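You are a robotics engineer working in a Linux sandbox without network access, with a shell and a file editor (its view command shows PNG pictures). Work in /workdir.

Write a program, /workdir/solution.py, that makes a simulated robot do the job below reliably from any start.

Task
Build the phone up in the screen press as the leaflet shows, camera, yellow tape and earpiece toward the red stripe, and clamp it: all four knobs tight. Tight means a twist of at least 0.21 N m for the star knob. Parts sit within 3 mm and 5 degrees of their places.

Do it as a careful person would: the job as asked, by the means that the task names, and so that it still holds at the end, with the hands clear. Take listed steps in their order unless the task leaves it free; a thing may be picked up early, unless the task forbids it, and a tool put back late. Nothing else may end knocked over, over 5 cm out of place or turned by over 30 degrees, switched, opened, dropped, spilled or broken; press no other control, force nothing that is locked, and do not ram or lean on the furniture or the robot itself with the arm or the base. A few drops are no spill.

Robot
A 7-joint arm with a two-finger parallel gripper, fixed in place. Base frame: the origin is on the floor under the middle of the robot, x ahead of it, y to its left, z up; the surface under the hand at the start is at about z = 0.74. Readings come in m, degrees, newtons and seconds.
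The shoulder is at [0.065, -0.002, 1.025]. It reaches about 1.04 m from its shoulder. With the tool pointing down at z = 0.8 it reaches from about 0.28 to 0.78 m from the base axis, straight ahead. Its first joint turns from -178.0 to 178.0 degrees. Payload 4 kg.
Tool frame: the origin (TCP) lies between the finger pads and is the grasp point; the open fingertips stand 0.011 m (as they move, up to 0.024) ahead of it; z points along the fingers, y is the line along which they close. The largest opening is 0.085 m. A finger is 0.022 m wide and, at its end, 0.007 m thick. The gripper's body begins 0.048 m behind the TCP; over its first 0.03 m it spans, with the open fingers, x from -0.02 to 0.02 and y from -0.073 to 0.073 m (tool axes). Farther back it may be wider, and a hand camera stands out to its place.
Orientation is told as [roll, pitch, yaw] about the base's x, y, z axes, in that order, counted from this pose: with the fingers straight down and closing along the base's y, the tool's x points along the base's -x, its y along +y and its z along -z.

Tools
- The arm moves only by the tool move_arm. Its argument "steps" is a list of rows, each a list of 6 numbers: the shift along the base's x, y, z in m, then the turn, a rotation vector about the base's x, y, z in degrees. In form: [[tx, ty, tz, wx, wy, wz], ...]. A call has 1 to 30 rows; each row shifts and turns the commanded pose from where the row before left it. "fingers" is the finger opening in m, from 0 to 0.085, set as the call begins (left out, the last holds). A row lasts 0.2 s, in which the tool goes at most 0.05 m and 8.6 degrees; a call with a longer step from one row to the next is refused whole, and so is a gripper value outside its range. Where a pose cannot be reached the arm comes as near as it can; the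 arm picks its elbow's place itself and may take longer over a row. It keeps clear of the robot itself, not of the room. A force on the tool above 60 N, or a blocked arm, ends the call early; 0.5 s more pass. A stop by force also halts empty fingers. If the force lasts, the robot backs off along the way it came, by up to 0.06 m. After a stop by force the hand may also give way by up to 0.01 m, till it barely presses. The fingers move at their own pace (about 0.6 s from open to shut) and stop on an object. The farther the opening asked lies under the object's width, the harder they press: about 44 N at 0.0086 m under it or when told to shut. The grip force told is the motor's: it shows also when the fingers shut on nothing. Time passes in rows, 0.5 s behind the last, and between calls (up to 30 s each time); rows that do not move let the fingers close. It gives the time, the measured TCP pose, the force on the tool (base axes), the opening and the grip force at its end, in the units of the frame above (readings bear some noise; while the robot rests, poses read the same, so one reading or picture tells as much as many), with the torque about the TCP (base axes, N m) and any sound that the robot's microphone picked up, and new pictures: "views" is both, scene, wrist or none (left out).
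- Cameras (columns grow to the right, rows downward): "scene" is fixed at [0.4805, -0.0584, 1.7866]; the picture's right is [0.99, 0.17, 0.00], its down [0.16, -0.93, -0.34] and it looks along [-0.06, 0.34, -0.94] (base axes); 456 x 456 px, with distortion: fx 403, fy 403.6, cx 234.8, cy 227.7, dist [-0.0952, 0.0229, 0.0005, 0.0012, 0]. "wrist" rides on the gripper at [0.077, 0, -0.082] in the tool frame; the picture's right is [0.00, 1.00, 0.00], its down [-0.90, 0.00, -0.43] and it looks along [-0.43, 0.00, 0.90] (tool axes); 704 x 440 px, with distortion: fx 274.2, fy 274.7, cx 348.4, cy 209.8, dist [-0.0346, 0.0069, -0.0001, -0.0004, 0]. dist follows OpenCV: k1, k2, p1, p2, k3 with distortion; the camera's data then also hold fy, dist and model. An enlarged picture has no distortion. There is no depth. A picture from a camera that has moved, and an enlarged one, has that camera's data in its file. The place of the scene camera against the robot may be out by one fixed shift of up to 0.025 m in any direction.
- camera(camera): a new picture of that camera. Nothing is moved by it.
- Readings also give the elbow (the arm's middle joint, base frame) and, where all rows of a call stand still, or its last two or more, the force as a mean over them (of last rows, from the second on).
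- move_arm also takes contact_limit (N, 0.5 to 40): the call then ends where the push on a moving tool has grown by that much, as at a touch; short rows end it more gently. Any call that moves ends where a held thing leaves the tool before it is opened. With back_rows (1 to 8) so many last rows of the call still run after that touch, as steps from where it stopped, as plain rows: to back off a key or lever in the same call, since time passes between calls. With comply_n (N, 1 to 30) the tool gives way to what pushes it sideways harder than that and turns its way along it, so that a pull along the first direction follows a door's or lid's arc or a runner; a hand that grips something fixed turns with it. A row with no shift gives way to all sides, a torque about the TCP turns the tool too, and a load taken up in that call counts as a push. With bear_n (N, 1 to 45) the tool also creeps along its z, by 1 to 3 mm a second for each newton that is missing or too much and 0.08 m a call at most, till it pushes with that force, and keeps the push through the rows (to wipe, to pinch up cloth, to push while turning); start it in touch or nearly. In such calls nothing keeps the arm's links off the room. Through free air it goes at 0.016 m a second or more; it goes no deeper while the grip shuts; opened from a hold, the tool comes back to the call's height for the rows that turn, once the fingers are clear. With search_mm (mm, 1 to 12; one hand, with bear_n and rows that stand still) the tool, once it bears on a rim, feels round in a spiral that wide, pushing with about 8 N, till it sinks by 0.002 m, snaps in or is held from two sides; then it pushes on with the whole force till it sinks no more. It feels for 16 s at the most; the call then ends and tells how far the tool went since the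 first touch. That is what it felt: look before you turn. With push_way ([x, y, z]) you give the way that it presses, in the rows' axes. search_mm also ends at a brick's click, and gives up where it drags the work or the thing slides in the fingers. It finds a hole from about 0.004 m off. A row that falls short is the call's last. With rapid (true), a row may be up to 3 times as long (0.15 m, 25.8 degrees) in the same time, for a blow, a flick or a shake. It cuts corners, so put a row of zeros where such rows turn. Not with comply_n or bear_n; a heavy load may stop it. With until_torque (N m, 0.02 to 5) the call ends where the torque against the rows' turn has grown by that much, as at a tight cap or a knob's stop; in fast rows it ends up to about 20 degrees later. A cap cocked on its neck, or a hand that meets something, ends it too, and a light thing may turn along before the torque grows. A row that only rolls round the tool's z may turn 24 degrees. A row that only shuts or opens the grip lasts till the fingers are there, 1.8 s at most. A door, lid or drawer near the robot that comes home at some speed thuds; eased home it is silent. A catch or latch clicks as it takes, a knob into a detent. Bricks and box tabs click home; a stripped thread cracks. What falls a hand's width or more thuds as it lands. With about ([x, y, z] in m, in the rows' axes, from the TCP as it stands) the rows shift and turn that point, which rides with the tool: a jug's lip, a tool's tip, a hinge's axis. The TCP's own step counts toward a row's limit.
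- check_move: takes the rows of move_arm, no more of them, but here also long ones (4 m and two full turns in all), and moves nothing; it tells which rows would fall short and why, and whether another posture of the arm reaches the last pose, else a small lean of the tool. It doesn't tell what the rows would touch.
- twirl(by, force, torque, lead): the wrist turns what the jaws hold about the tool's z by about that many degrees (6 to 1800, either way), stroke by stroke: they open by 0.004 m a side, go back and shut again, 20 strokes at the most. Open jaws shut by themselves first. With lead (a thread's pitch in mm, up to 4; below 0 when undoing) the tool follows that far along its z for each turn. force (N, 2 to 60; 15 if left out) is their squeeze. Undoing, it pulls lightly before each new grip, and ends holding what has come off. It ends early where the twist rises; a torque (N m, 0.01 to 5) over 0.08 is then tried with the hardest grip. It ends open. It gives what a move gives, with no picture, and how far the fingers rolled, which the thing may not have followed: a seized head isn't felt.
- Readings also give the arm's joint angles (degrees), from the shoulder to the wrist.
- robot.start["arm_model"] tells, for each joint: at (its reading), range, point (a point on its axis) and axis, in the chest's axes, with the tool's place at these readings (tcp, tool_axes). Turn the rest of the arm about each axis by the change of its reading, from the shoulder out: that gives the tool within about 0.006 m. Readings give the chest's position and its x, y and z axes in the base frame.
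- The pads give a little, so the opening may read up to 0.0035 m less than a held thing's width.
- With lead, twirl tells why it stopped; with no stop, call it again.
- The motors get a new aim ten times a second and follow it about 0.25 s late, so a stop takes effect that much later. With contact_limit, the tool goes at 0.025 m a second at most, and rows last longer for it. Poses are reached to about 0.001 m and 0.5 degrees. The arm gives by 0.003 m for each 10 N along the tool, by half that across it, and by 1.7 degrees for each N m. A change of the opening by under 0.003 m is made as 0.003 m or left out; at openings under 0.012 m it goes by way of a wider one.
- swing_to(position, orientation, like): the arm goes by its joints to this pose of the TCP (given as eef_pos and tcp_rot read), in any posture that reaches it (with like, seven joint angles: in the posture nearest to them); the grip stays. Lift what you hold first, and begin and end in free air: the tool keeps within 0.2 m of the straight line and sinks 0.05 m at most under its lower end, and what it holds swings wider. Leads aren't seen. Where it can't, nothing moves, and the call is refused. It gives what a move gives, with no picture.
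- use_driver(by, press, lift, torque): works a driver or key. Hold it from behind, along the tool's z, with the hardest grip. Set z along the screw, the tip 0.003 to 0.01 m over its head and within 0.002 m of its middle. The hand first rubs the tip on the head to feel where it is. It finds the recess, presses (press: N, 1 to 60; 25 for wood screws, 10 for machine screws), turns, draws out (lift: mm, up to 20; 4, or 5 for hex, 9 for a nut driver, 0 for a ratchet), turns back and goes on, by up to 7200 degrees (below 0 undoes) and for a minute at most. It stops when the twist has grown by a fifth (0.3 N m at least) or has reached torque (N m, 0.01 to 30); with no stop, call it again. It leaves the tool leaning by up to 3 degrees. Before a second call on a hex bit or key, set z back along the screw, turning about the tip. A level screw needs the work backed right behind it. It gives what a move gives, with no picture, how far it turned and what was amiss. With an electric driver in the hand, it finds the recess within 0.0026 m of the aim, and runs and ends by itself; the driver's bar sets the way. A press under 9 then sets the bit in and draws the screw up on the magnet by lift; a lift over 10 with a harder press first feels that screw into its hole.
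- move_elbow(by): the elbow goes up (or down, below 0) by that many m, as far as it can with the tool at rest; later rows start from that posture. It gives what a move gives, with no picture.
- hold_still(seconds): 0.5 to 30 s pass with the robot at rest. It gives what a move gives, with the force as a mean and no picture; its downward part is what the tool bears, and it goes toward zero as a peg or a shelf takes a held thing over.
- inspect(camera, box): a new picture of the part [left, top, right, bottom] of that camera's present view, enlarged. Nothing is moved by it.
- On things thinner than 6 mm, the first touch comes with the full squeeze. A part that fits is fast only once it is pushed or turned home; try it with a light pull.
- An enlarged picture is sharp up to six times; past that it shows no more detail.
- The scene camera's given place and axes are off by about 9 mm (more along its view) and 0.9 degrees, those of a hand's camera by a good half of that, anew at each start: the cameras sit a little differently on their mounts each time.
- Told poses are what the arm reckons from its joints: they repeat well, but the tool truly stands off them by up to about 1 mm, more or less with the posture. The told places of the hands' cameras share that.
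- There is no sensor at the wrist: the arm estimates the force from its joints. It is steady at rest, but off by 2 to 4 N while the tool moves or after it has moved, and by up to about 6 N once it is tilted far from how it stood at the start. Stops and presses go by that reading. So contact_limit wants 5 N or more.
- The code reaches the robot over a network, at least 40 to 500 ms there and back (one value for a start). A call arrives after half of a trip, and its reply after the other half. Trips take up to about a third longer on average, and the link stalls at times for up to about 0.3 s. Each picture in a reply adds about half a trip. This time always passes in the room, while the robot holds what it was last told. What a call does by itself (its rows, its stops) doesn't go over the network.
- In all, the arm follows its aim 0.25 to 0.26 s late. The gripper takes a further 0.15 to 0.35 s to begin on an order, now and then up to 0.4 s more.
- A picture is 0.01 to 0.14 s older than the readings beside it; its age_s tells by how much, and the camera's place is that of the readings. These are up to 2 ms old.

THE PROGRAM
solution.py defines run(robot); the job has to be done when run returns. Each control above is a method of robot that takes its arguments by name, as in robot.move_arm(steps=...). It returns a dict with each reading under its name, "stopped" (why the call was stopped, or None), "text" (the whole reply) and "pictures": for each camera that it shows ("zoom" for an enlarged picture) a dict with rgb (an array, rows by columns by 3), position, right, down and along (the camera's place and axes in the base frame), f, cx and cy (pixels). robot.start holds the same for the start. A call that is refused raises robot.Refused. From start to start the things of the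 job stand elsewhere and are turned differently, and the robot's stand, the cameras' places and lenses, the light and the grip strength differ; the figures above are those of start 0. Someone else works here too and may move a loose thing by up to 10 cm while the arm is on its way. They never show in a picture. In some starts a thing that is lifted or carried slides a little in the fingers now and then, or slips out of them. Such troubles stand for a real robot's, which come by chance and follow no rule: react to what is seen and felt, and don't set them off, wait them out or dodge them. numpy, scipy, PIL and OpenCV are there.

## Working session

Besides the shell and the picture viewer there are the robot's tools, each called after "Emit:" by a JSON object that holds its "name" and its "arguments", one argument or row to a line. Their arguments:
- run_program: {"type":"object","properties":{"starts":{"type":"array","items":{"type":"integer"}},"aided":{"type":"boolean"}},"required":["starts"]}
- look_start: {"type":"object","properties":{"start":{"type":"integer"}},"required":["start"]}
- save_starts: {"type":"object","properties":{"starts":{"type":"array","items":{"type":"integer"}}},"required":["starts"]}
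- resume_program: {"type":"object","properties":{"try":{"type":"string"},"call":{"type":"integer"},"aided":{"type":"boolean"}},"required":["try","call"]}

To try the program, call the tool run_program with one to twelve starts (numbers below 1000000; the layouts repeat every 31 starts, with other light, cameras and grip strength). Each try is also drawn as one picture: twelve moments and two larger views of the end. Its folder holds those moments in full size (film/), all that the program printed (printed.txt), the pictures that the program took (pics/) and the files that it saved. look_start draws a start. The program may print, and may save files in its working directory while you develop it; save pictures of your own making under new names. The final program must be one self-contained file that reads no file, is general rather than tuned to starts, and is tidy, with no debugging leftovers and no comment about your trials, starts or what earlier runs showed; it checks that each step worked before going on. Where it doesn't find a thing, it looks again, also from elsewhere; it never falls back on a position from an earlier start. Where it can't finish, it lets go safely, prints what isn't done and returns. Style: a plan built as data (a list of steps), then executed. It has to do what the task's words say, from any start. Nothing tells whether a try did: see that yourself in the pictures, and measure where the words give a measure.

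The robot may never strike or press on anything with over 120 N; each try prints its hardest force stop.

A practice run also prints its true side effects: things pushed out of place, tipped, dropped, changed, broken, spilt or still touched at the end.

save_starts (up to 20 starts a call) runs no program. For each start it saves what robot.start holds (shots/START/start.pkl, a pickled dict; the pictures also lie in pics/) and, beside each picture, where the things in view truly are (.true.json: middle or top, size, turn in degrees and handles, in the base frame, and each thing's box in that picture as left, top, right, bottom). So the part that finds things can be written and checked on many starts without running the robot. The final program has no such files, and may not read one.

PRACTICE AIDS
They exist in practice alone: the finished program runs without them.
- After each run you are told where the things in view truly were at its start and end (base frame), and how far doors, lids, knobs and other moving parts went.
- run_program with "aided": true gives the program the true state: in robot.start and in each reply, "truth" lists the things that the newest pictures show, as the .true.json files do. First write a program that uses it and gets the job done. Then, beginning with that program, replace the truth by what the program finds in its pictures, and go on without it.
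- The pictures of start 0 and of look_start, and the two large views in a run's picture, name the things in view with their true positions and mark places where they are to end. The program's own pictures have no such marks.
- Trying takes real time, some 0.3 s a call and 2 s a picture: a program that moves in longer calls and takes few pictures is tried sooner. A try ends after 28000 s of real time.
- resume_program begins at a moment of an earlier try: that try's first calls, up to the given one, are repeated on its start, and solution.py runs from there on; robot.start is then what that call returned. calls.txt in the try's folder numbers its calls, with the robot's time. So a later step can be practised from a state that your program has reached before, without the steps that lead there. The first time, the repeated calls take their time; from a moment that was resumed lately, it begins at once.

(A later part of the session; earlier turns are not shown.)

```bash
cd /workdir && cat src/45_recognise.py src/50_arm.py src/55_grips.py src/58_plan.py
```

```text
# ---------------------------------------------------------------- how a small part lies

SMALL_PAINTS = {STOP: ('blue',), KNOB: ('plain', 'yellow'), SPACER: ('yellow',)}
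SPINS = {STOP: np.arange(0, 360, 12), KNOB: np.arange(0, 60, 10), SPACER: [0]}

# The ways in which a part rests on a level top: which of its directions is up, and how
# many times it must be set down anew before it can be built in.
RESTS = {
    STOP: [((0, 0, 1), 0), ((-0.48, -0.48, 0.735), 0), ((-0.58, 0, 0.815), 0), ((0, -0.58, 0.815), 0),
           ((1, 0, 0), 1), ((0, 1, 0), 1), ((-1, -1, 0), 1), ((0, 0, -1), 2)],
    KNOB: [((0, 0, 1), 0), ((0, 0, -1), 2)] + [(turn(Z, spin) @ X, 1) for spin in (0, 15, 30, 45)],
    SPACER: [((0, 0, 1), 0), ((0, 0, -1), 0), ((1, 0, 0), 1)]}
CENTRES = {STOP: (2.1, 2.1, 5.8), KNOB: (0, 0, 12), SPACER: (0, 0, 5)}


def directions(count):
    """Evenly spread directions."""
    k = np.arange(count) + 0.5
    z, a = 1 - 2 * k / count, k * np.pi * (3 - np.sqrt(5))
    return np.vstack([Z, -Z, np.c_[np.sqrt(1 - z * z) * np.cos(a), np.sqrt(1 - z * z) * np.sin(a), z]])


@lru_cache(maxsize=None)
def attitudes(shape):
    """Evenly spread attitudes of a shape."""
    spins = np.array([turn(Z, spin) for spin in SPINS[shape]])
    return np.vstack([aligning(Z, axis) @ spins for axis in directions(300)])


@lru_cache(maxsize=None)
def set_downs(shape):
    """Directions to have up as a part is let go: each with the set-downs still needed and how far it tumbles."""
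    first = ups = directions(1000)
    corners = shape.points - np.array(CENTRES[shape]) * MM
    for _ in range(300):
        feet = corners[(ups @ corners.T).argmin(1)]
        ups = unit(ups + 0.01 * unit(feet - (feet * ups).sum(1)[:, None] * ups))
    counts = np.array([rest_of(shape, pose(aligning(up, Z)))[1] for up in ups])
    return [(a, counts[first @ a > np.cos(np.radians(14))].max(), angle(a, b))
            for k, (a, b) in enumerate(zip(first, ups)) if k < 2 or k % 2]


def patch(shape, view, near, others):
    """The mask of the part's paint about a place in a picture, or None."""
    shares = paints(view, 1.5)
    mask = sum(shares[..., PAINTS.index(paint)] for paint in SMALL_PAINTS[shape]) > 0.5
    scale = view.scale(near)
    mask &= ~view.cover(view.hand)
    if shape is KNOB:
        mask &= ~view.cover([(solid, T) for solid, T in others if solid.tint != 'red' and T[2, 3] > near[2] - 0.01])
    size = int(2.5 * MM * scale) | 1
    kernel = cv2.getStructuringElement(cv2.MORPH_ELLIPSE, (size, size))
    mask = cv2.morphologyEx(cv2.morphologyEx(np.uint8(mask), cv2.MORPH_CLOSE, kernel), cv2.MORPH_OPEN, kernel)
    _, labels, stats, middles = cv2.connectedComponentsWithStats(mask)
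    areas = stats[:, 4] / (scale * MM) ** 2
    off = np.linalg.norm(middles - view.project(near), axis=1) / scale
    fitting = [k for k in range(1, len(areas)) if areas[k] > 70 and off[k] < 0.022]
    return labels == min(fitting, key=lambda k: off[k]) if fitting else None


def outline_fit(shape, views, masks, near, turns):
    """For each attitude, the pose whose outlines come closest to the masks; the closest first."""
    normals, limits = [], []
    for view, mask in zip(views, masks):
        rays = view.rays(cv2.convexHull(cv2.findNonZero(np.uint8(mask))))
        sight = unit(rays.mean(0))
        side = aligning(Z, sight) @ circle(0, 0, 1 / MM, 0, 20).T
        slopes = ((rays / (rays @ sight)[:, None]) @ side).max(0)
        normals.append(unit(side.T - slopes[:, None] * sight))
        limits.append(normals[-1] @ (view.eye - near))
    normals, limits = np.vstack(normals), np.concatenate(limits)
    corners = np.float32(shape.points[ConvexHull(shape.points).vertices] - shape.middle)
    gaps = limits - np.vstack([(np.float32(normals @ some) @ corners.T).max(2)
                               for some in np.array_split(turns, 1 + len(turns) // 300)])
    places = gaps @ normals @ np.linalg.inv(normals.T @ normals + 0.02 * np.eye(3))
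    misfit = np.abs(gaps - places @ normals.T).mean(1)
    return [pose(turns[k], near + places[k] - turns[k] @ shape.middle) for k in np.argsort(misfit)[:400]]


def unlike(shape, poses, count, degrees):
    """The first few poses that differ from each other."""
    chosen = []
    for T in poses:
        gaps = (angle(T[:3, 2], other[:3, 2]) if shape is SPACER else apart(T, other)[1] for other in chosen)
        if len(chosen) < count and min(gaps, default=180) > degrees:
            chosen.append(T)
    return chosen


def lowest(shape, T):
    points = apply(T, shape.points)
    return points[points[:, 2].argmin()]


def rest_of(shape, T):
    """The pose nearest to T in which the part would rest, and its count of set-downs."""
    ups = [(unit(up), count) for up, count in RESTS[shape]]
    if shape is not STOP:
        ups[2:] = [(unit(np.r_[T[2, :2], 0]), 1)]
    up, count = max(ups, key=lambda rest: rest[0] @ T[2, :3])
    R, middle = aligning(T[:3, :3] @ up, Z) @ T[:3, :3], apply(T, shape.middle)
    return pose(R, middle - R @ shape.middle), count


def canonical(shape, T):
    """A spacer looks the same either way up and at any spin: give it its z up and its y level."""
    if shape is not SPACER:
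        return T
    R = turn(Z, heading(T[:3, 2] * np.sign(T[2, 2]))) @ turn(Y, min(angle(T[:3, 2], Z), angle(T[:3, 2], -Z)))
    return pose(R, apply(T, shape.middle) - R @ shape.middle)


def likeness(shape, T, views, masks):
    """How well a pose explains the masks and the paints in them, from 0 to 1."""
    shares = []
    for view, mask in zip(views, masks):
        cover = view.cover(placed(shape, T))
        shares.append((cover & mask).sum() / (cover | mask).sum())
        if shape is KNOB:
            star, hub = view.cover(placed(shape, T)[:-1]), view.cover(placed(shape, T)[-1:])
            hub &= True if T[:3, 2] @ (view.eye - apply(T, [0, 0, 8.5 * MM])) < 0 else ~star
            brass = mask & (paints(view, 1.5)[..., PAINTS.index('yellow')] > 0.5)
            shares[-1] -= 0.5 * (brass ^ hub).sum() / cover.sum()
    return np.mean(shares)


def recognise(shape, views, near, ground, others):
    """The best fit of a small part to enlarged pictures, and its lead over the other ways to lie."""
    seen = [(view, patch(shape, view, near, others)) for view in views]
    seen = [(view, mask) for view, mask in seen if mask is not None]
    if len(seen) < 2:
        return Fit(np.eye(4), 0.0, 0), 0.0
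    views, masks = zip(*seen)

    def worth(result):
        foot = lowest(shape, result.T)
        afloat = max(abs(foot[2] - ground(foot)) / MM - 2, 0)
        afloat += 1.5 * (ground(foot) > ground(apply(result.T, shape.middle)))
        return (result.score + likeness(shape, result.T, views, masks)) / 2 - min(0.04 * afloat, 0.2)

    resting = []
    for up, _ in RESTS[shape]:
        turns = np.array([turn(Z, yaw) @ aligning(unit(up), Z) for yaw in range(0, 360, 3)])
        if shape is not STOP and abs(up[2]) == 1:
            turns = turns[:20 if shape is KNOB else 1]
        for T in unlike(shape, outline_fit(shape, views, masks, near, turns), 14 if shape is KNOB else 2, 7):
            for level in {ground(near + 8 * MM * way) for way in (X, -X, Y, -Y)}:
                resting.append(slide(shape, shifted(T, Z * (level - lowest(shape, T)[2])), views, 7, others))
    resting.sort(key=lambda result: -result.score - 0.5 * likeness(shape, result.T, views, masks))
    starts = [result.T for result in resting[:4]]
    starts += [fit(shape, T, views, (4, 2), belief(T, (6, 6, 6), (40, 40, 40)), others, 0.1).T
               for T in unlike(shape, outline_fit(shape, views, masks, near, attitudes(shape)), 4, 28)]
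    fine = [fit(shape, T, views, (1.5, 1, 0.7, 0.4), belief(T, (4, 4, 4), (15, 15, 15)), others, 0.4) for T in starts]
    best, *rest = sorted((Fit(result.T, worth(result), result.count) for result in fine), key=lambda f: -f.score)
    rivals = [other.score for other in rest if 30 < angle(other.T[:3, 2], best.T[:3, 2]) < (150 if shape is SPACER else 181)]
    return best, best.score - max(rivals, default=0)


# ---------------------------------------------------------------- the arm

class Chain:
    """The arm's kinematics, from the model that the robot gives."""

    def __init__(self, start):
        model = start['arm_model']
        chest = pose(Rotation.from_matrix(np.transpose(start['chest axes'])).as_matrix(), start['chest position'])
        self.at, self.range = np.array(model['at']), np.array(model['range'])
        self.points = apply(chest, model['point'])
        self.axes = unit(np.array(model['axis']) @ chest[:3, :3].T)
        self.tool = chest @ pose(Rotation.from_matrix(np.transpose(model['tool_axes'])).as_matrix(), model['tcp'])
        self.shoulder = np.r_[self.points[0, :2], self.points[1, 2]]
        joints = [self.points[1], self.points[3], self.points[5], self.tool[:3, 3]]
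        self.upper, self.fore, self.hand = np.linalg.norm(np.diff(joints, axis=0), axis=1)

    def forward(self, joints):
        T = np.eye(4)
        for point, axis, change in zip(self.points, self.axes, joints - self.at):
            R = turn(axis, change)
            T = T @ pose(R, point - R @ point)
        return T @ self.tool

    @staticmethod
    def way(a, b, step):
        """The joint angles between two postures."""
        return np.linspace(a, b, int(np.abs(b - a).max() / step) + 3)[1:-1]

    def posture(self, T, spare=0.0):
        """Joint angles for a tool pose with the elbow up, or None where it is not reached with ease."""
        wrist = T[:3, 3] - self.hand * T[:3, 2] - self.shoulder
        span, out = np.linalg.norm(wrist), np.hypot(*wrist[:2])
        if span > self.upper + self.fore - 0.006 - spare or out < 0.17:
            return None
        elbow = np.arccos((span ** 2 - self.upper ** 2 - self.fore ** 2) / (2 * self.upper * self.fore))
        lift = np.arctan2(out, wrist[2]) - np.arctan2(self.fore * np.sin(elbow), self.upper + self.fore * np.cos(elbow))
        base, lift, elbow = heading(wrist), np.degrees(lift), np.degrees(elbow)
        R = (turn(Z, base) @ turn(Y, lift + elbow)).T @ T[:3, :3] @ turn(Z, 180)
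        bend = angle(R[:, 2], Z)
        joints = np.array([base, lift, 0, elbow, -heading(R[:, 2]), bend, -heading([-R[2, 0], R[2, 1]])])
        margin = np.array([5, 5, 5, 5, 40, 4, 8])
        inside = (joints > self.range[:, 0] + margin) & (joints < self.range[:, 1] - margin)
        return joints if inside.all() and bend > 14 else None


def tool_pose(reading):
    return pose(Rotation.from_euler('xyz', reading['tcp_rot'], degrees=True).as_matrix() @ DOWN, reading['eef_pos'])


def rows_between(A, B, step=0.04, spin=8.0):
    d = difference(B, A)
    row = np.r_[d[:3], np.degrees(d[3:])]
    n = int(max(1, np.ceil(np.linalg.norm(row[:3]) / step), np.ceil(np.linalg.norm(row[3:]) / spin)))
    return [(row / n).tolist()] * n


REST = [0.0] * 6


class Arm:
    """Moves and pictures. `T` is the tool's measured pose and `aim` the commanded one."""

    def __init__(self, robot):
        self.robot, self.chain = robot, Chain(robot.start)
        self.note(robot.start)
        self.aim = self.T
        self.lens = View(robot.start['pictures']['wrist'])
        self.camera = inv(self.T) @ self.lens.told
        self.mount = np.eye(4)

    def note(self, reading, still=False):
        self.reading, self.still = reading, still
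        self.T = tool_pose(reading)
        self.joints = np.array(reading['joint angles'])
        self.opening = reading['opening']
        self.force = np.array(reading['wrist_force'])
        if 'left the tool' in str(reading.get('stopped')):
            self.aim = self.T
            raise Slip('the part slipped out of the fingers')
        return reading

    def rows(self, rows, **options):
        """Run rows; tells whether they ran to their end."""
        for first in range(0, len(rows), 30):
            some = rows[first:first + 30]
            self.note(self.robot.move_arm(steps=some, **options))
            for row in some:
                self.aim = nudged(self.aim, np.r_[row[:3], np.radians(row[3:])])
            shift, spin = apart(self.aim, self.T)
            if self.reading['stopped'] or 'bear_n' in options or shift > 8 * MM or spin > 3:
                self.aim = self.T
                return False
        return True

    def line(self, T, step=0.04, **options):
        return self.rows(rows_between(self.aim, T, step) + [REST], **options)

    def shift(self, by, step=0.04, **options):
        return self.line(shifted(self.aim, by), step, **options)

    def fingers(self, opening):
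        self.rows([REST] * 2, fingers=float(np.clip(opening, 0, 0.085)))
        for _ in range(4):
            before = self.opening
            self.rows([REST])
            if abs(self.opening - before) < 0.15 * MM:
                break

    def swing(self, T, joints):
        """Go to a pose by the joints, or else by rows along the same way; tells whether it got there."""
        orientation = Rotation.from_matrix(T[:3, :3] @ DOWN).as_euler('xyz', degrees=True)
        try:
            self.note(self.robot.swing_to(position=T[:3, 3].tolist(), orientation=orientation.tolist(),
                                          like=joints.tolist()))
        except self.robot.Refused:
            way = [self.aim] + [self.chain.forward(q) for q in self.chain.way(self.joints, joints, 6)] + [T]
            return self.rows(sum(map(rows_between, way, way[1:]), []) + [REST])
        arrived = not self.reading['stopped'] and apart(T, self.T)[0] < 8 * MM
        self.aim = T if arrived else self.T
        return arrived

    def settle(self, T, room=3 * MM, within=0.2 * MM, tries=4):
        """Come to a pose exactly. The joints stick, so each try comes in by the same short run."""
        sideways = unit(np.cross(Z, T[:3, 3] - self.chain.shoulder))
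        aim = T
        for _ in range(tries):
            away = nudged(aim, np.r_[room * (sideways + Z), -T[:3, 2] * np.radians(1.2)])
            if not self.rows(rows_between(self.aim, away) + [REST] + rows_between(away, aim) + [REST]):
                return False
            self.rest()
            shift, spin = apart(T, self.T)
            if shift < within and spin < 0.2:
                break
            aim = nudged(aim, difference(T, self.T))
        return True

    def view(self, picture):
        view = View(picture, self.mount)
        self.T = view.told @ inv(self.camera)
        view.hand = [(solid, self.T) for solid in hand_solids(self.opening)]
        return view

    def rest(self):
        """Wait till the arm has crept to its aim."""
        if not self.still:
            self.note(self.robot.hold_still(seconds=0.6), True)

    def picture(self):
        self.rest()
        return self.view(self.robot.camera(camera='wrist')['pictures']['wrist'])

    def zoom(self, points, border=0.006):
        """An enlarged picture from the hand that shows the points."""
        self.rest()
        self.lens.T = self.T @ self.camera @ self.mount
        pixels = self.lens.project(points)
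        extra = border * self.lens.scale(np.mean(points, 0))
        low, high = pixels.min(0) - extra, pixels.max(0) + extra
        size = self.lens.size
        half = size / 2 * np.clip(((high - low) / size).max(), 1 / 6, 0.99)
        middle = np.clip((low + high) / 2, half, size - half)
        box = np.round(np.r_[middle - half, middle + half]).astype(int).tolist()
        return self.view(self.robot.inspect(camera='wrist', box=box)['pictures']['zoom'])

    def looking(self, target, distance, R):
        """The tool pose, turned as R, that has the target at this distance in the picture's middle."""
        camera = self.camera @ self.mount
        return pose(R, target - R @ (distance * camera[:3, 2] + camera[:3, 3]))


# ---------------------------------------------------------------- how the parts can be held

@dataclass
class Grips:
    """Poses of the tool in a part's frame, the part's width at each and how weak a hold that is."""
    poses: np.ndarray
    widths: np.ndarray
    weakness: np.ndarray

    def __add__(self, other):
        return Grips(*(np.concatenate(pair) for pair in zip(vars(self).values(), vars(other).values())))

    def __getitem__(self, some):
        return Grips(self.poses[some], self.widths[some], self.weakness[some])

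    def leans(self, up):
        """How far the tool leans with this direction of the part up."""
        return np.degrees(np.arccos(np.clip(-self.poses[:, :3, 2] @ up, -1, 1)))

    def lowest(self, up, play):
        """The level of the fingertips' lowest corner along this direction, shut or opened by `play`."""
        x, y, z, origin = np.abs(self.poses[:, :3, 0] @ up), np.abs(self.poses[:, :3, 1] @ up), \
            self.poses[:, :3, 2] @ up, self.poses[:, :3, 3] @ up
        return np.minimum(*(origin + z * fingertip(opening) - x * 11 * MM - y * (opening / 2 + 7.5 * MM)
                            for opening in (self.widths, self.widths + play)))


def grips_at(axis, way, points, width, weakness):
    """The grips that close along `axis`, point along `way` and have the fingertips at the points (mm)."""
    poses = [pose(R, point * MM - way * fingertip(width * MM))
             for R in (np.column_stack([np.cross(y, way), y, way]) for y in (axis, -axis)) for point in points]
    return Grips(np.array(poses).reshape(-1, 4, 4), np.full(len(poses), width * MM), np.tile(weakness, 2))


def slanted_grips(axis, width, corner, across, along, weakness=0.0):
    """Grips from all sides on a patch (mm) that both pads can press."""
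    spots = np.array(corner) + [a * np.array(across) + b * np.array(along)
                                for a, b in product(np.linspace(0, 1, 7), np.linspace(0, 1, 13))]
    axis, middle, grips = unit(axis), spots.mean(0), []
    depth, aside = np.array(list(product(np.arange(-1, 9), (0, -3, 3, -6, 6)))).T[:, :, None]
    for way in (turn(axis, spin) @ (-Z if abs(axis[2]) < 0.5 else X) for spin in range(0, 360, 5)):
        side = np.cross(axis, way)
        share = (((spots - middle) @ way < depth - 1) & (np.abs((spots - middle) @ side - aside) < 10.5)).mean(1)
        cost = weakness + 6 * (1 - share) ** 2 + np.abs(aside[:, 0]) / 8 + depth[:, 0] / 50
        grips.append(grips_at(axis, way, (middle + depth * way + aside * side)[share > 0.3], width, cost[share > 0.3]))
    return sum(grips[1:], grips[0])


@lru_cache(maxsize=None)
def grips_of(shape):
    if shape is STOP:
        return (slanted_grips(Y, 21, (-6, 4.5, 0), (9, 0, 0), (0, 0, 12))
                + slanted_grips(X, 21, (4.5, -6, 0), (0, 9, 0), (0, 0, 12))
                + slanted_grips((1, -1, 0), 29.7, (4.5, 4.5, 0), (0, 0, 0), (0, 0, 12), 0.5)
                + slanted_grips(Z, 23, (-1.8, -1.8, 2), (3.6, 0, 0), (0, 3.6, 0), 3))
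    if shape is SPACER:
        return sum((slanted_grips(turn(Z, spin) @ X, 19, (0, 0, 0), (0, 0, 0), (0, 0, 10))
                    for spin in range(0, 180, 15)), slanted_grips(Z, 10, (-6, -6, 5), (12, 0, 0), (0, 12, 0), 1))
    if shape is KNOB:
        some = [slanted_grips(turn(Z, spin) @ X, 26 if spin % 60 else 29.3, (0, 0, 9), (0, 0, 0), (0, 0, 10.5),
                              0 if spin % 60 else 0.7) for spin in range(0, 180, 30)]
        return sum(some[1:], some[0])
    axis, width, tips = {HOUSING: (Y, 58, (0, 0, 2.2)), BOARD: (Y, 44, (-4, 0, 1.7)), BATTERY: (Y, 50, (0, 0, 2.0)),
                         SCREEN: (Y, 58, (0, 0, 0.3)), PAD: (Y, 58, (0, 0, 2.2)), BAR: (X, 20, (0, 0, 2.2))}[shape]
    return grips_at(axis, -Z, np.array([tips]), width, [0.0])


# ---------------------------------------------------------------- the job

@dataclass(eq=False)
class Step:
    """A step of the leaflet: parts of one shape, and their seats on the press.

    `entry`: how high (mm) over its seat a part first meets anything.
    `drop`: how high (mm) over its seat it is when the hand can take it no deeper.
    `push`: the force (N) that takes it there.
    `yaws`: the turns about z that leave it the same.
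    `lean`: how far the hand may lean while it sets the part in.
    `guide`: the thing whose edges show where the seat is.
    """
    name: str
    shape: Shape
    seats: list
    entry: float
    drop: float = 0.0
    push: float = 6.0
    yaws: tuple = (0,)
    lean: float = 1.0
    guide: Shape = PRESS


def seat(x, y, z, yaw=0):
    return flat(x * MM, y * MM, z * MM, yaw)


ANY_YAW = tuple(range(0, 360, 30))
PLAN = [
    Step('corner stops', STOP, [seat(x, y, 0, 90 * k) for k, (x, y) in enumerate(HOLES)], 9.5, push=10, lean=23),
    Step('housing', HOUSING, [seat(0, 0, 0)], 13.5),
    Step('logic board', BOARD, [seat(39.6, 0, 2.2)], 5.8, drop=4.1, guide=HOUSING),
    Step('battery', BATTERY, [seat(-12.95, 0, 2.2)], 5.8, drop=3.8, guide=HOUSING),
    Step('screen', SCREEN, [seat(0, 0, 8)], 5.5),
    Step('pressure pad', PAD, [seat(0, 0, 11.3)], 2.2, yaws=(0, 180)),
    Step('clamp bars', BAR, [seat(x, 0, 20.1) for x in (-32, 32)], 27.4, yaws=(0, 180)),
    Step('spacers', SPACER, [seat(x, y, 30.1) for x, y in STUDS], 17.4, yaws=ANY_YAW, lean=23),
    Step('star knobs', KNOB, [seat(x, y, 40.1) for x, y in STUDS], 7.4, drop=6.4, yaws=ANY_YAW)]
```

```bash
cd /workdir && cat src/60_bench.py src/65_move.py src/70_find.py
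```

```text
# ---------------------------------------------------------------- what is known of the bench

TABLE_LEVEL, REACH = 0.74, 0.98
FLAT_PARTS = {HOUSING: 1, BOARD: 1, BATTERY: 1, SCREEN: 1, PAD: 1, BAR: 2}
PHONE_PARTS, SMALL_PARTS = (HOUSING, BOARD, BATTERY, SCREEN, PAD), (STOP, KNOB, SPACER)
ROUGH = {STOP: cylinder(0, 0, 15, -12, 12), KNOB: cylinder(0, 0, 17, -12, 14), SPACER: cylinder(0, 0, 12, -12, 6)}


@dataclass(eq=False)
class Thing:
    """A part. Until it is `measured`, a small part's pose tells no more than its place."""
    shape: Shape
    T: np.ndarray
    measured: bool = False
    doubt: float = 0.0

    @property
    def rough(self):
        return self.shape in ROUGH and not self.measured

    @property
    def middle(self):
        return self.T[:3, 3] if self.rough else apply(self.T, self.shape.middle)

    @property
    def solids(self):
        return [ROUGH[self.shape]] if self.rough else self.shape.solids


class Bench:
    """The table, the fixtures on it, the loose parts and those that are built in."""

    def __init__(self, shoulder):
        self.shoulder, self.level, self.outline = shoulder, TABLE_LEVEL, None
        self.fixtures, self.loose, self.built = {}, [], []
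        self.duds, self.spots = [], []

    @property
    def press(self):
        return self.fixtures[PRESS]

    def vacant(self, step):
        """The seats of a step that have no part yet."""
        return [T for T in (self.press @ place for place in step.seats)
                if not any(thing.shape is step.shape and gap(thing.T[:3, 3], T[:3, 3]) < 0.02 for thing in self.built)]

    def inland(self, points):
        """How far points lie inside the table's edge."""
        return -(points[..., :2] @ self.outline[:, :2].T + self.outline[:, 2]).max(-1)

    def bodies(self, but=None):
        fixed = [(solid, T) for shape, T in self.fixtures.items() for solid in shape.solids]
        return fixed + [(solid, thing.T) for thing in self.built + self.loose
                        if thing is not but and not thing.rough for solid in thing.solids]

    def firm(self, but=None):
        """The obstacles that must not be touched."""
        result = [Box(pose(p=(0, 0, self.level - 1)), np.array([3, 3, 1.0]))]
        for shape, T in self.fixtures.items():
            if shape is LEAFLET:
                result += boxes([block(-216, 216, 0, 345, -40, 3)], T @ LEAFLET_LEAN)
                result += boxes([block(-216, 216, 160, 260, 0, 150), block(-216, 216, 10, 260, 0, 6)], T)
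            else:
                result += boxes(shape.solids, T)
        for thing in self.built + [thing for thing in self.loose if thing.shape in FLAT_PARTS]:
            if thing is not but:
                result += boxes(thing.solids, thing.T)
        return result

    def movable(self, but=None):
        return [box for thing in self.loose if thing is not but and thing.shape in SMALL_PARTS
                for box in boxes(thing.solids, thing.T)]

    def ground(self, point):
        """The height of what a thing at this place lies on."""
        heights = [self.level]
        for shape, T in self.fixtures.items():
            for box in boxes(shape.solids, T) if shape is not LEAFLET else ():
                if box.half[:2].min() > 8 * MM and (np.abs(apply(inv(box.T), point))[:2] < box.half[:2]).all():
                    heights.append(box.T[2, 3] + box.half[2])
        return max(heights)

    def chart(self, views, middle, half, cell=2 * MM):
        """A chart of a place, and which of its cells are free table top."""
        screens = placed(LEAFLET, self.fixtures[LEAFLET]) if LEAFLET in self.fixtures else []
        chart = Chart(views, np.r_[middle[:2], self.level + 14 * MM], half, cell, screens)
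        near = np.linalg.norm((chart.points - self.shoulder)[..., :2], axis=-1) < REACH
        if self.outline is None:
            _, labels, stats, _ = cv2.connectedComponentsWithStats(np.uint8(chart.shares['table'] > 0.6))
            if len(stats) < 2 or stats[1:, 4].max() * cell ** 2 < 0.05:
                raise Trouble('the table is not in sight')
            table = labels == 1 + stats[1:, 4].argmax()
            edge = table & (cv2.erode(np.uint8(table), None, borderValue=0) == 0)
            self.outline = ConvexHull(chart.points[edge][:, :2]).equations
        return chart, near & chart.seen & (self.inland(chart.points) > -12 * MM)

    def find_fixtures(self, views):
        chart, free = self.chart(views, self.shoulder, REACH + 0.1, 2.5 * MM)
        for shape in (LEAFLET, PRESS, TRAY, RACK):
            T, score = chart.find(shape.pattern, free)
            if score > 0.6 and not (shape is PRESS and PRESS in self.fixtures):
                T[2, 3] = self.level + (PRESS_HEIGHT * MM if shape is PRESS else 0)
                if shape is not PRESS:
                    T = fit(shape, T, views, (10, 5, 2), belief(T, (8, 8, 0.1), (0.01, 0.01, 3)), self.bodies()).T
                self.fixtures[shape] = T
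                taken = (T @ flat(0, 0.5), 215, 500) if shape is LEAFLET else (T, 95, 66)
                free &= ~chart.inside(*taken)

    def find_flat(self, shape, chart, free):
        """The likeliest place of a flat part in a chart, or None."""
        for thing in self.built + self.loose:
            if thing.shape in FLAT_PARTS:
                free = free & ~chart.inside(thing.T, *(thing.shape.points.max(0)[:2] / MM))
        T, score = chart.find(shape.pattern, free & (self.inland(chart.points) > 0.02))
        T[2, 3] = self.level + REST_HEIGHT * MM
        return Thing(shape, T) if score > 0.6 else None

    def missing(self, shape):
        """How many parts of a shape are not accounted for."""
        return FLAT_PARTS.get(shape, 4) - sum(thing.shape is shape for thing in self.built + self.loose)

    def find_small(self, chart, free):
        """Add the small parts in a chart that are not yet listed."""
        bare = ~chart.inside(self.press, 99, 70) & ~chart.inside(self.press, 118, 15)
        for thing in self.built + self.loose:
            if thing.shape in FLAT_PARTS:
                bare &= ~chart.inside(thing.T, *(thing.shape.points.max(0)[:2] / MM + 4))
        for shape, paint, core, areas in ((STOP, 'blue', 6, (110, 1400)), (KNOB, 'plain', 10, (190, 1900)),
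                                          (SPACER, 'yellow', 3, (130, 1100))):
            size = int(core * MM / chart.cell) | 1
            mask = cv2.morphologyEx(np.uint8((chart.shares[paint] > 0.5) & free & bare), cv2.MORPH_OPEN,
                                    cv2.getStructuringElement(cv2.MORPH_ELLIPSE, (size, size)))
            count, labels = cv2.connectedComponents(mask)
            found = []
            for blob in (labels == k for k in range(1, count)):
                middle, area = chart.points[blob].mean(0), blob.sum() * (chart.cell / MM) ** 2
                away = np.linalg.norm(chart.points - middle, axis=-1) / MM
                ring = (away > 21) & (away < 27) & bare
                alone = (chart.shares['ground'] + chart.shares['blue'])[ring].mean() if ring.any() else 0
                quality = (chart.shares[paint][blob].mean() * alone * min(self.inland(middle) / 0.03 + 0.7, 1)
                           * 0.75 ** sum(kind is shape and gap(place, middle) < 0.02 for kind, place in self.duds))
                listed = any(gap(thing.middle, middle) < 17 * MM for thing in self.loose
                             if thing.shape is shape or (thing.shape, shape) == (KNOB, SPACER))
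                if areas[0] < area < areas[1] and away[blob].max() < 35 and quality > 0.35 and not listed:
                    found.append(Thing(shape, flat(*middle[:2], self.ground(middle) + 12 * MM), doubt=1 - quality))
            self.loose += sorted(found, key=lambda thing: thing.doubt)[:max(self.missing(shape), 0)]

    def refresh(self, views, middle, half=0.14):
        """Bring the list of the small parts about a place up to date."""
        chart, free = self.chart(views, middle, half)
        for thing in [thing for thing in self.loose if thing.shape in SMALL_PARTS]:
            spot = chart.inside(flat(*thing.middle), 9, 9)
            paint = sum(chart.shares[paint] for paint in SMALL_PAINTS[thing.shape])
            if spot.sum() > 50 and chart.seen[spot].all() and paint[spot].mean() < 0.25:
                self.loose.remove(thing)
        self.find_small(chart, free)

    def find_parts(self, views):
        """List anew all parts that are not built in, and the bare spots to set one down on."""
        chart, free = self.chart(views, self.shoulder, REACH)
        self.loose = []
        for shape in FLAT_PARTS:
            home = self.fixtures.get(RACK if shape is BAR else TRAY)
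            areas = [free] if home is None else [free & chart.inside(home, 150, 150), free]
            for _ in range(self.missing(shape)):
                thing = next(filter(None, (self.find_flat(shape, chart, area) for area in areas)), None)
                self.loose += [thing] if thing else []
        self.find_small(chart, free)
        room = np.maximum(*(cv2.distanceTransform(cv2.medianBlur(np.uint8(free & (chart.shares[paint] > 0.5)), 5),
                                                  cv2.DIST_L2, 5) for paint in ('table', 'wood')))
        self.spots = [(point, space) for point, space in zip(chart.points[::10, ::10].reshape(-1, 3),
                                                             room[::10, ::10].ravel() * chart.cell) if space > 0.03]

    def bare_spots(self, but=None):
        """Places with room about them that the hand reaches from all sides, the best first."""
        def cost(spot):
            point, space = spot
            space = min([space] + [gap(point, thing.middle) - thing.shape.radius
                                   for thing in self.loose if thing is not but])
            leaflet = apply(inv(self.fixtures[LEAFLET]), point)[:2] if LEAFLET in self.fixtures else np.ones(2)
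            beside = np.linalg.norm(np.maximum(np.abs(leaflet - [0, 0.13]) - [0.21, 0.13], 0))
            return (abs(gap(point, self.shoulder) - 0.53) * 2 + max(0.08 - space, 0) * 10 + max(0.2 - beside, 0) * 2
                    + 0.2 * gap(point, self.press[:3, 3]))

        return [np.r_[point[:2], self.ground(point)] for point, _ in sorted(self.spots, key=cost)]
# ---------------------------------------------------------------- getting about and looking

OPEN = 0.085


class Scout:
    """Takes the hand about the bench without touching anything, and measures with its camera."""

    def __init__(self, robot):
        self.arm = Arm(robot)
        self.bench = Bench(self.arm.chain.shoulder)
        self.held = None

    def outward(self, point):
        return unit((point - self.bench.shoulder) * [1, 1, 0])

    def hull(self):
        """Points on the hand and on what it holds, in the tool's frame."""
        points = [hand_skin(self.arm.opening)]
        if self.held:
            points.append(apply(self.held.T, part_skin(self.held.shape)))
        return np.vstack(points)

    def aloft(self, azimuth, out=0.52):
        """A pose high over the bench, with the wrist in the middle of its range."""
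        return pose(turn(Z, azimuth - 90) @ DOWN,
                    self.bench.shoulder * [1, 1, 0] + turn(Z, azimuth) @ [out, 0, self.bench.level + 0.3])

    def travel(self, goal):
        """Swing to a pose, by the lowest route that is clear."""
        arm, chain = self.arm, self.arm.chain
        points, obstacles = self.hull(), self.bench.firm() + self.bench.movable()
        ends = [clearance(apply(T, points), obstacles) for T in (arm.T, goal)]

        def clear(a, b):
            for T in map(chain.forward, chain.way(a, b, 2.5)):
                need = min([14 * MM] + [room - 3 * MM + 0.3 * apart(T, end)[0] for room, end in zip(ends, (arm.T, goal))])
                if clearance(apply(T, points), obstacles) < need:
                    return False
            return True

        def raised(T, by):
            options = (shifted(T, by * (Z - back * self.outward(T[:3, 3]))) for back in (0, 0.5, 1, 2))
            return next((T for T in options if chain.posture(T) is not None), T)

        routes = [[]]
        for by in (0.03, 0.06, 0.1, 0.15):
            routes += [[raised(goal, by)], [raised(arm.T, by)], [raised(arm.T, by), raised(goal, by)]]
        hubs = [self.aloft(heading(self.outward(T[:3, 3])), 0.45) for T in (arm.T, goal)]
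        routes += [hubs, [raised(arm.T, 0.08)] + hubs + [raised(goal, 0.08)]]
        for route in routes:
            postures = [chain.posture(T) for T in route + [goal]]
            if all(q is not None for q in postures) and all(map(clear, [arm.joints] + postures, postures)):
                for T, joints in zip(route + [goal], postures):
                    if not arm.swing(T, joints):
                        raise Trouble('the arm was stopped on its way')
                return
        raise Trouble('no clear way for the arm')

    def viewpoint(self, target, distances, earlier=(), leans=(0, 20, 35), outline=None):
        """A free tool pose that sees the target, from another side than the earlier views did."""
        arm, out = self.arm, self.outward(target)
        options = []
        for distance, lean, yaw in product(distances, leans, range(-180, 180, 20)):
            T = arm.looking(target, distance, turn(np.cross(out, Z), lean) @ turn(Z, heading(out) + yaw) @ DOWN)
            joints = arm.chain.posture(T, 0.01)
            if joints is not None:
                eye = (T @ arm.camera)[:3, 3]
                spread = min([angle(eye - target, view.eye - target) for view in earlier] + [48])
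                cost = (np.abs(joints - arm.joints).max() / 25 + abs(lean) / 4 + (distance - distances[0]) * 100
                        + max(angle(eye - target, Z) - 35, 0) / 2 - spread / 2)
                options.append((cost, len(options), T, eye))
        points, obstacles = self.hull(), self.bench.firm() + self.bench.movable()
        tall = placed(LEAFLET, self.bench.fixtures[LEAFLET]) if LEAFLET in self.bench.fixtures else []
        for _, _, T, eye in sorted(options):
            hidden = any(solid.hides(apply(inv(at), eye), apply(inv(at), [target])).any() for solid, at in tall)
            if not hidden and clearance(apply(T, points), obstacles) > 15 * MM:
                return T
        raise Trouble('no place to look from')

    def sweep(self, out=0.52):
        """Pictures from above, to both sides for as far as the table goes."""
        first, views = 18 * round(heading(self.outward(self.arm.T[:3, 3])) / 18), []
        for step in (18, -18):
            for azimuth in np.arange(first + min(step, 0), np.sign(step) * 91, step):
                self.travel(self.aloft(azimuth, out))
                views.append(self.arm.picture())
                ahead = apply(flat(*self.bench.shoulder[:2], self.bench.level, azimuth - 8 + step / 2),
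                              [(r, y, 0) for r in np.arange(0.4, 0.8, 0.02) for y in (-0.02, 0, 0.02)])
                seen = views[-1].sample(paints(views[-1])[..., 0], views[-1].project(ahead)[None])
                if seen.mean() < 0.03 and abs(azimuth - first) > 20:
                    break
        return views

    def calibrate(self):
        """Find the camera's true place on the hand, and the press's, from pictures of the press."""
        arm, bench = self.arm, self.bench
        views, found = [], []
        for leans in ((0, 10, 20),) * 4 + ((25, 30, 15),) * 2 + ((-20, -10, 15),):
            self.travel(self.viewpoint(bench.press[:3, 3], (0.26, 0.3), views, leans))
            views.append(arm.zoom(apply(bench.press, PRESS.points), 0.02))
            starts = (shifted(bench.press, depth * MM * views[-1].T[:3, 2]) for depth in (-14, -7, 0, 7, 14))
            result = max((locate(PRESS, T, views[-1:], 24, belief(T, (15, 15, 8), (1, 1, 3))) for T in starts),
                         key=lambda result: result.score)
            if result.score > 0.75:
                found.append(match(PRESS, result.T, views[-1], 0.6 * MM))
        if len(found) < 4:
            raise Trouble('the press is not seen well enough')

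        def errors(d):
            for view in views:
                view.T = view.told @ nudged(arm.mount, d[:6])
            press = nudged(bench.press, d[6:])
            level = press[2, :2] / np.radians(0.01)
            return np.r_[np.concatenate([m.errors(press) * m.weights for m in found]) / (0.3 * MM), level,
                         d[:3] / (5 * MM), d[3:6] / np.radians(0.6)]

        d = least_squares(errors, np.zeros(12), loss='soft_l1', x_scale=MM).x
        arm.mount, bench.fixtures[PRESS] = nudged(arm.mount, d[:6]), levelled(nudged(bench.press, d[6:]))
        bench.level = bench.press[2, 3] - PRESS_HEIGHT * MM

    def survey(self):
        """Find the fixtures and the parts."""
        arm, bench, views = self.arm, self.bench, []
        for out in (0.52, 0.62, 0.42):
            views += self.sweep(out)
            bench.outline = None
            bench.find_fixtures(views)
            if PRESS in bench.fixtures:
                break
        else:
            raise Trouble('the press is not in sight')
        self.calibrate()
        for view in views:
            view.T = view.told @ arm.mount
        bench.fixtures = {PRESS: bench.press}
        bench.find_fixtures(views)
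        bench.find_parts(views)


class Finder(Scout):
    """Finds a part and measures how it lies."""

    def close_up(self, thing, border=0.006):
        if thing.shape in SMALL_PARTS:
            return self.arm.zoom(thing.middle + rect(-22, 22, -22, 22, 0), 0)
        return self.arm.zoom(apply(thing.T, thing.shape.points), border)

    def find(self, shape):
        """A loose part of this shape, measured."""
        bench, sweeps = self.bench, [0.52, 0.64, 0.42]
        while True:
            things = [thing for thing in bench.loose if thing.shape is shape]
            if things:
                thing = min(things, key=lambda thing: thing.doubt + gap(thing.middle, self.arm.T[:3, 3]) / 4)
                if self.examine_small(thing) if shape in SMALL_PARTS else self.examine_flat(thing):
                    return thing
            elif sweeps:
                bench.find_parts(self.sweep(sweeps.pop(0)))
            else:
                raise Trouble('the part is nowhere in sight')

    def examine_small(self, thing):
        """Measure a small part and its close neighbours; tells whether it is there."""
        bench, views = self.bench, {thing: []}
        for count in range(1, 5):
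            self.travel(self.viewpoint(thing.middle, (0.17, 0.21), views[thing]))
            if count == 1:
                bench.refresh([self.arm.picture()], thing.middle)
                if thing not in bench.loose:
                    return False
                views.update({other: [] for other in bench.loose if other.rough and gap(other.middle, thing.middle) < 0.05})
            for each in views:
                views[each].append(self.close_up(each))
            if count > 1 and self.identify(thing, views[thing], 0.06 if count < 4 else 0):
                for other in list(views)[1:]:
                    self.identify(other, views[other], 0.03)
                return True
        bench.loose.remove(thing)
        bench.duds.append((thing.shape, thing.middle))
        return False

    def identify(self, thing, views, lead):
        """Set a small part's pose from its pictures, if they leave no doubt of it."""
        bench, shape = self.bench, thing.shape
        result, ahead = recognise(shape, views, thing.middle, bench.ground, bench.bodies(thing))
        if result.score < 0.6 or ahead < lead:
            return False
        T, rest = result.T, rest_of(shape, result.T)[0]
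        if apart(T, rest)[1] < 5:
            foot = lowest(shape, rest)
            rest = shifted(rest, Z * np.clip(bench.ground(foot) - foot[2], -1.5 * MM, 1.5 * MM))
            T = fit(shape, rest, views, (1, 0.5), belief(rest, (2, 2, 0.03), (0.05, 0.05, 5)), bench.bodies(thing), 0.5).T
        thing.T, thing.measured = canonical(shape, T), True
        return True

    def examine_flat(self, thing):
        """Measure a flat part; tells whether it is there."""
        bench, shape, views = self.bench, thing.shape, []
        self.travel(self.viewpoint(thing.middle, (0.22, 0.26)))
        bench.loose.remove(thing)
        found = bench.find_flat(shape, *bench.chart([self.arm.picture()], thing.middle, 0.19))
        if not found:
            return False
        thing.T = found.T
        bench.loose.append(thing)
        for count in range(1, 5):
            if count > 1:
                self.travel(self.viewpoint(thing.middle, (0.19, 0.23), views))
            views.append(self.close_up(thing, 0.015))
            if count > 1:
                starts = [flat(*thing.T[:2, 3], bench.level + height * MM, heading(thing.T[:3, 0]) + yaw)
                          for height in (REST_HEIGHT, WOOD_HEIGHT, 0) for yaw in (0, 180)]
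                result = max((locate(shape, T, views, 8, belief(T, (6, 6, 3), (3, 3, 6)), bench.bodies(thing), (-3, 0, 3))
                              for T in starts), key=lambda result: result.score)
                if result.score > 0.55:
                    thing.T, thing.measured = self.laid(shape, result.T, views, bench.bodies(thing)), True
                    return True
        bench.loose.remove(thing)
        return False

    def laid(self, shape, T, views, others):
        """A flat part's pose, made level and set on its support where it is close to that."""
        level = min((self.bench.level + height * MM for height in (REST_HEIGHT, WOOD_HEIGHT, 0)),
                    key=lambda z: abs(z - T[2, 3]))
        if angle(T[:3, 2], Z) > 2 or abs(level - T[2, 3]) > 1.5 * MM:
            return T
        T = flat(*T[:2, 3], level, heading(T[:3, 0]))
        return fit(shape, T, views, (1, 0.5), belief(T, (2, 2, 0.03), (0.02, 0.02, 3)), others, 0.5).T
```

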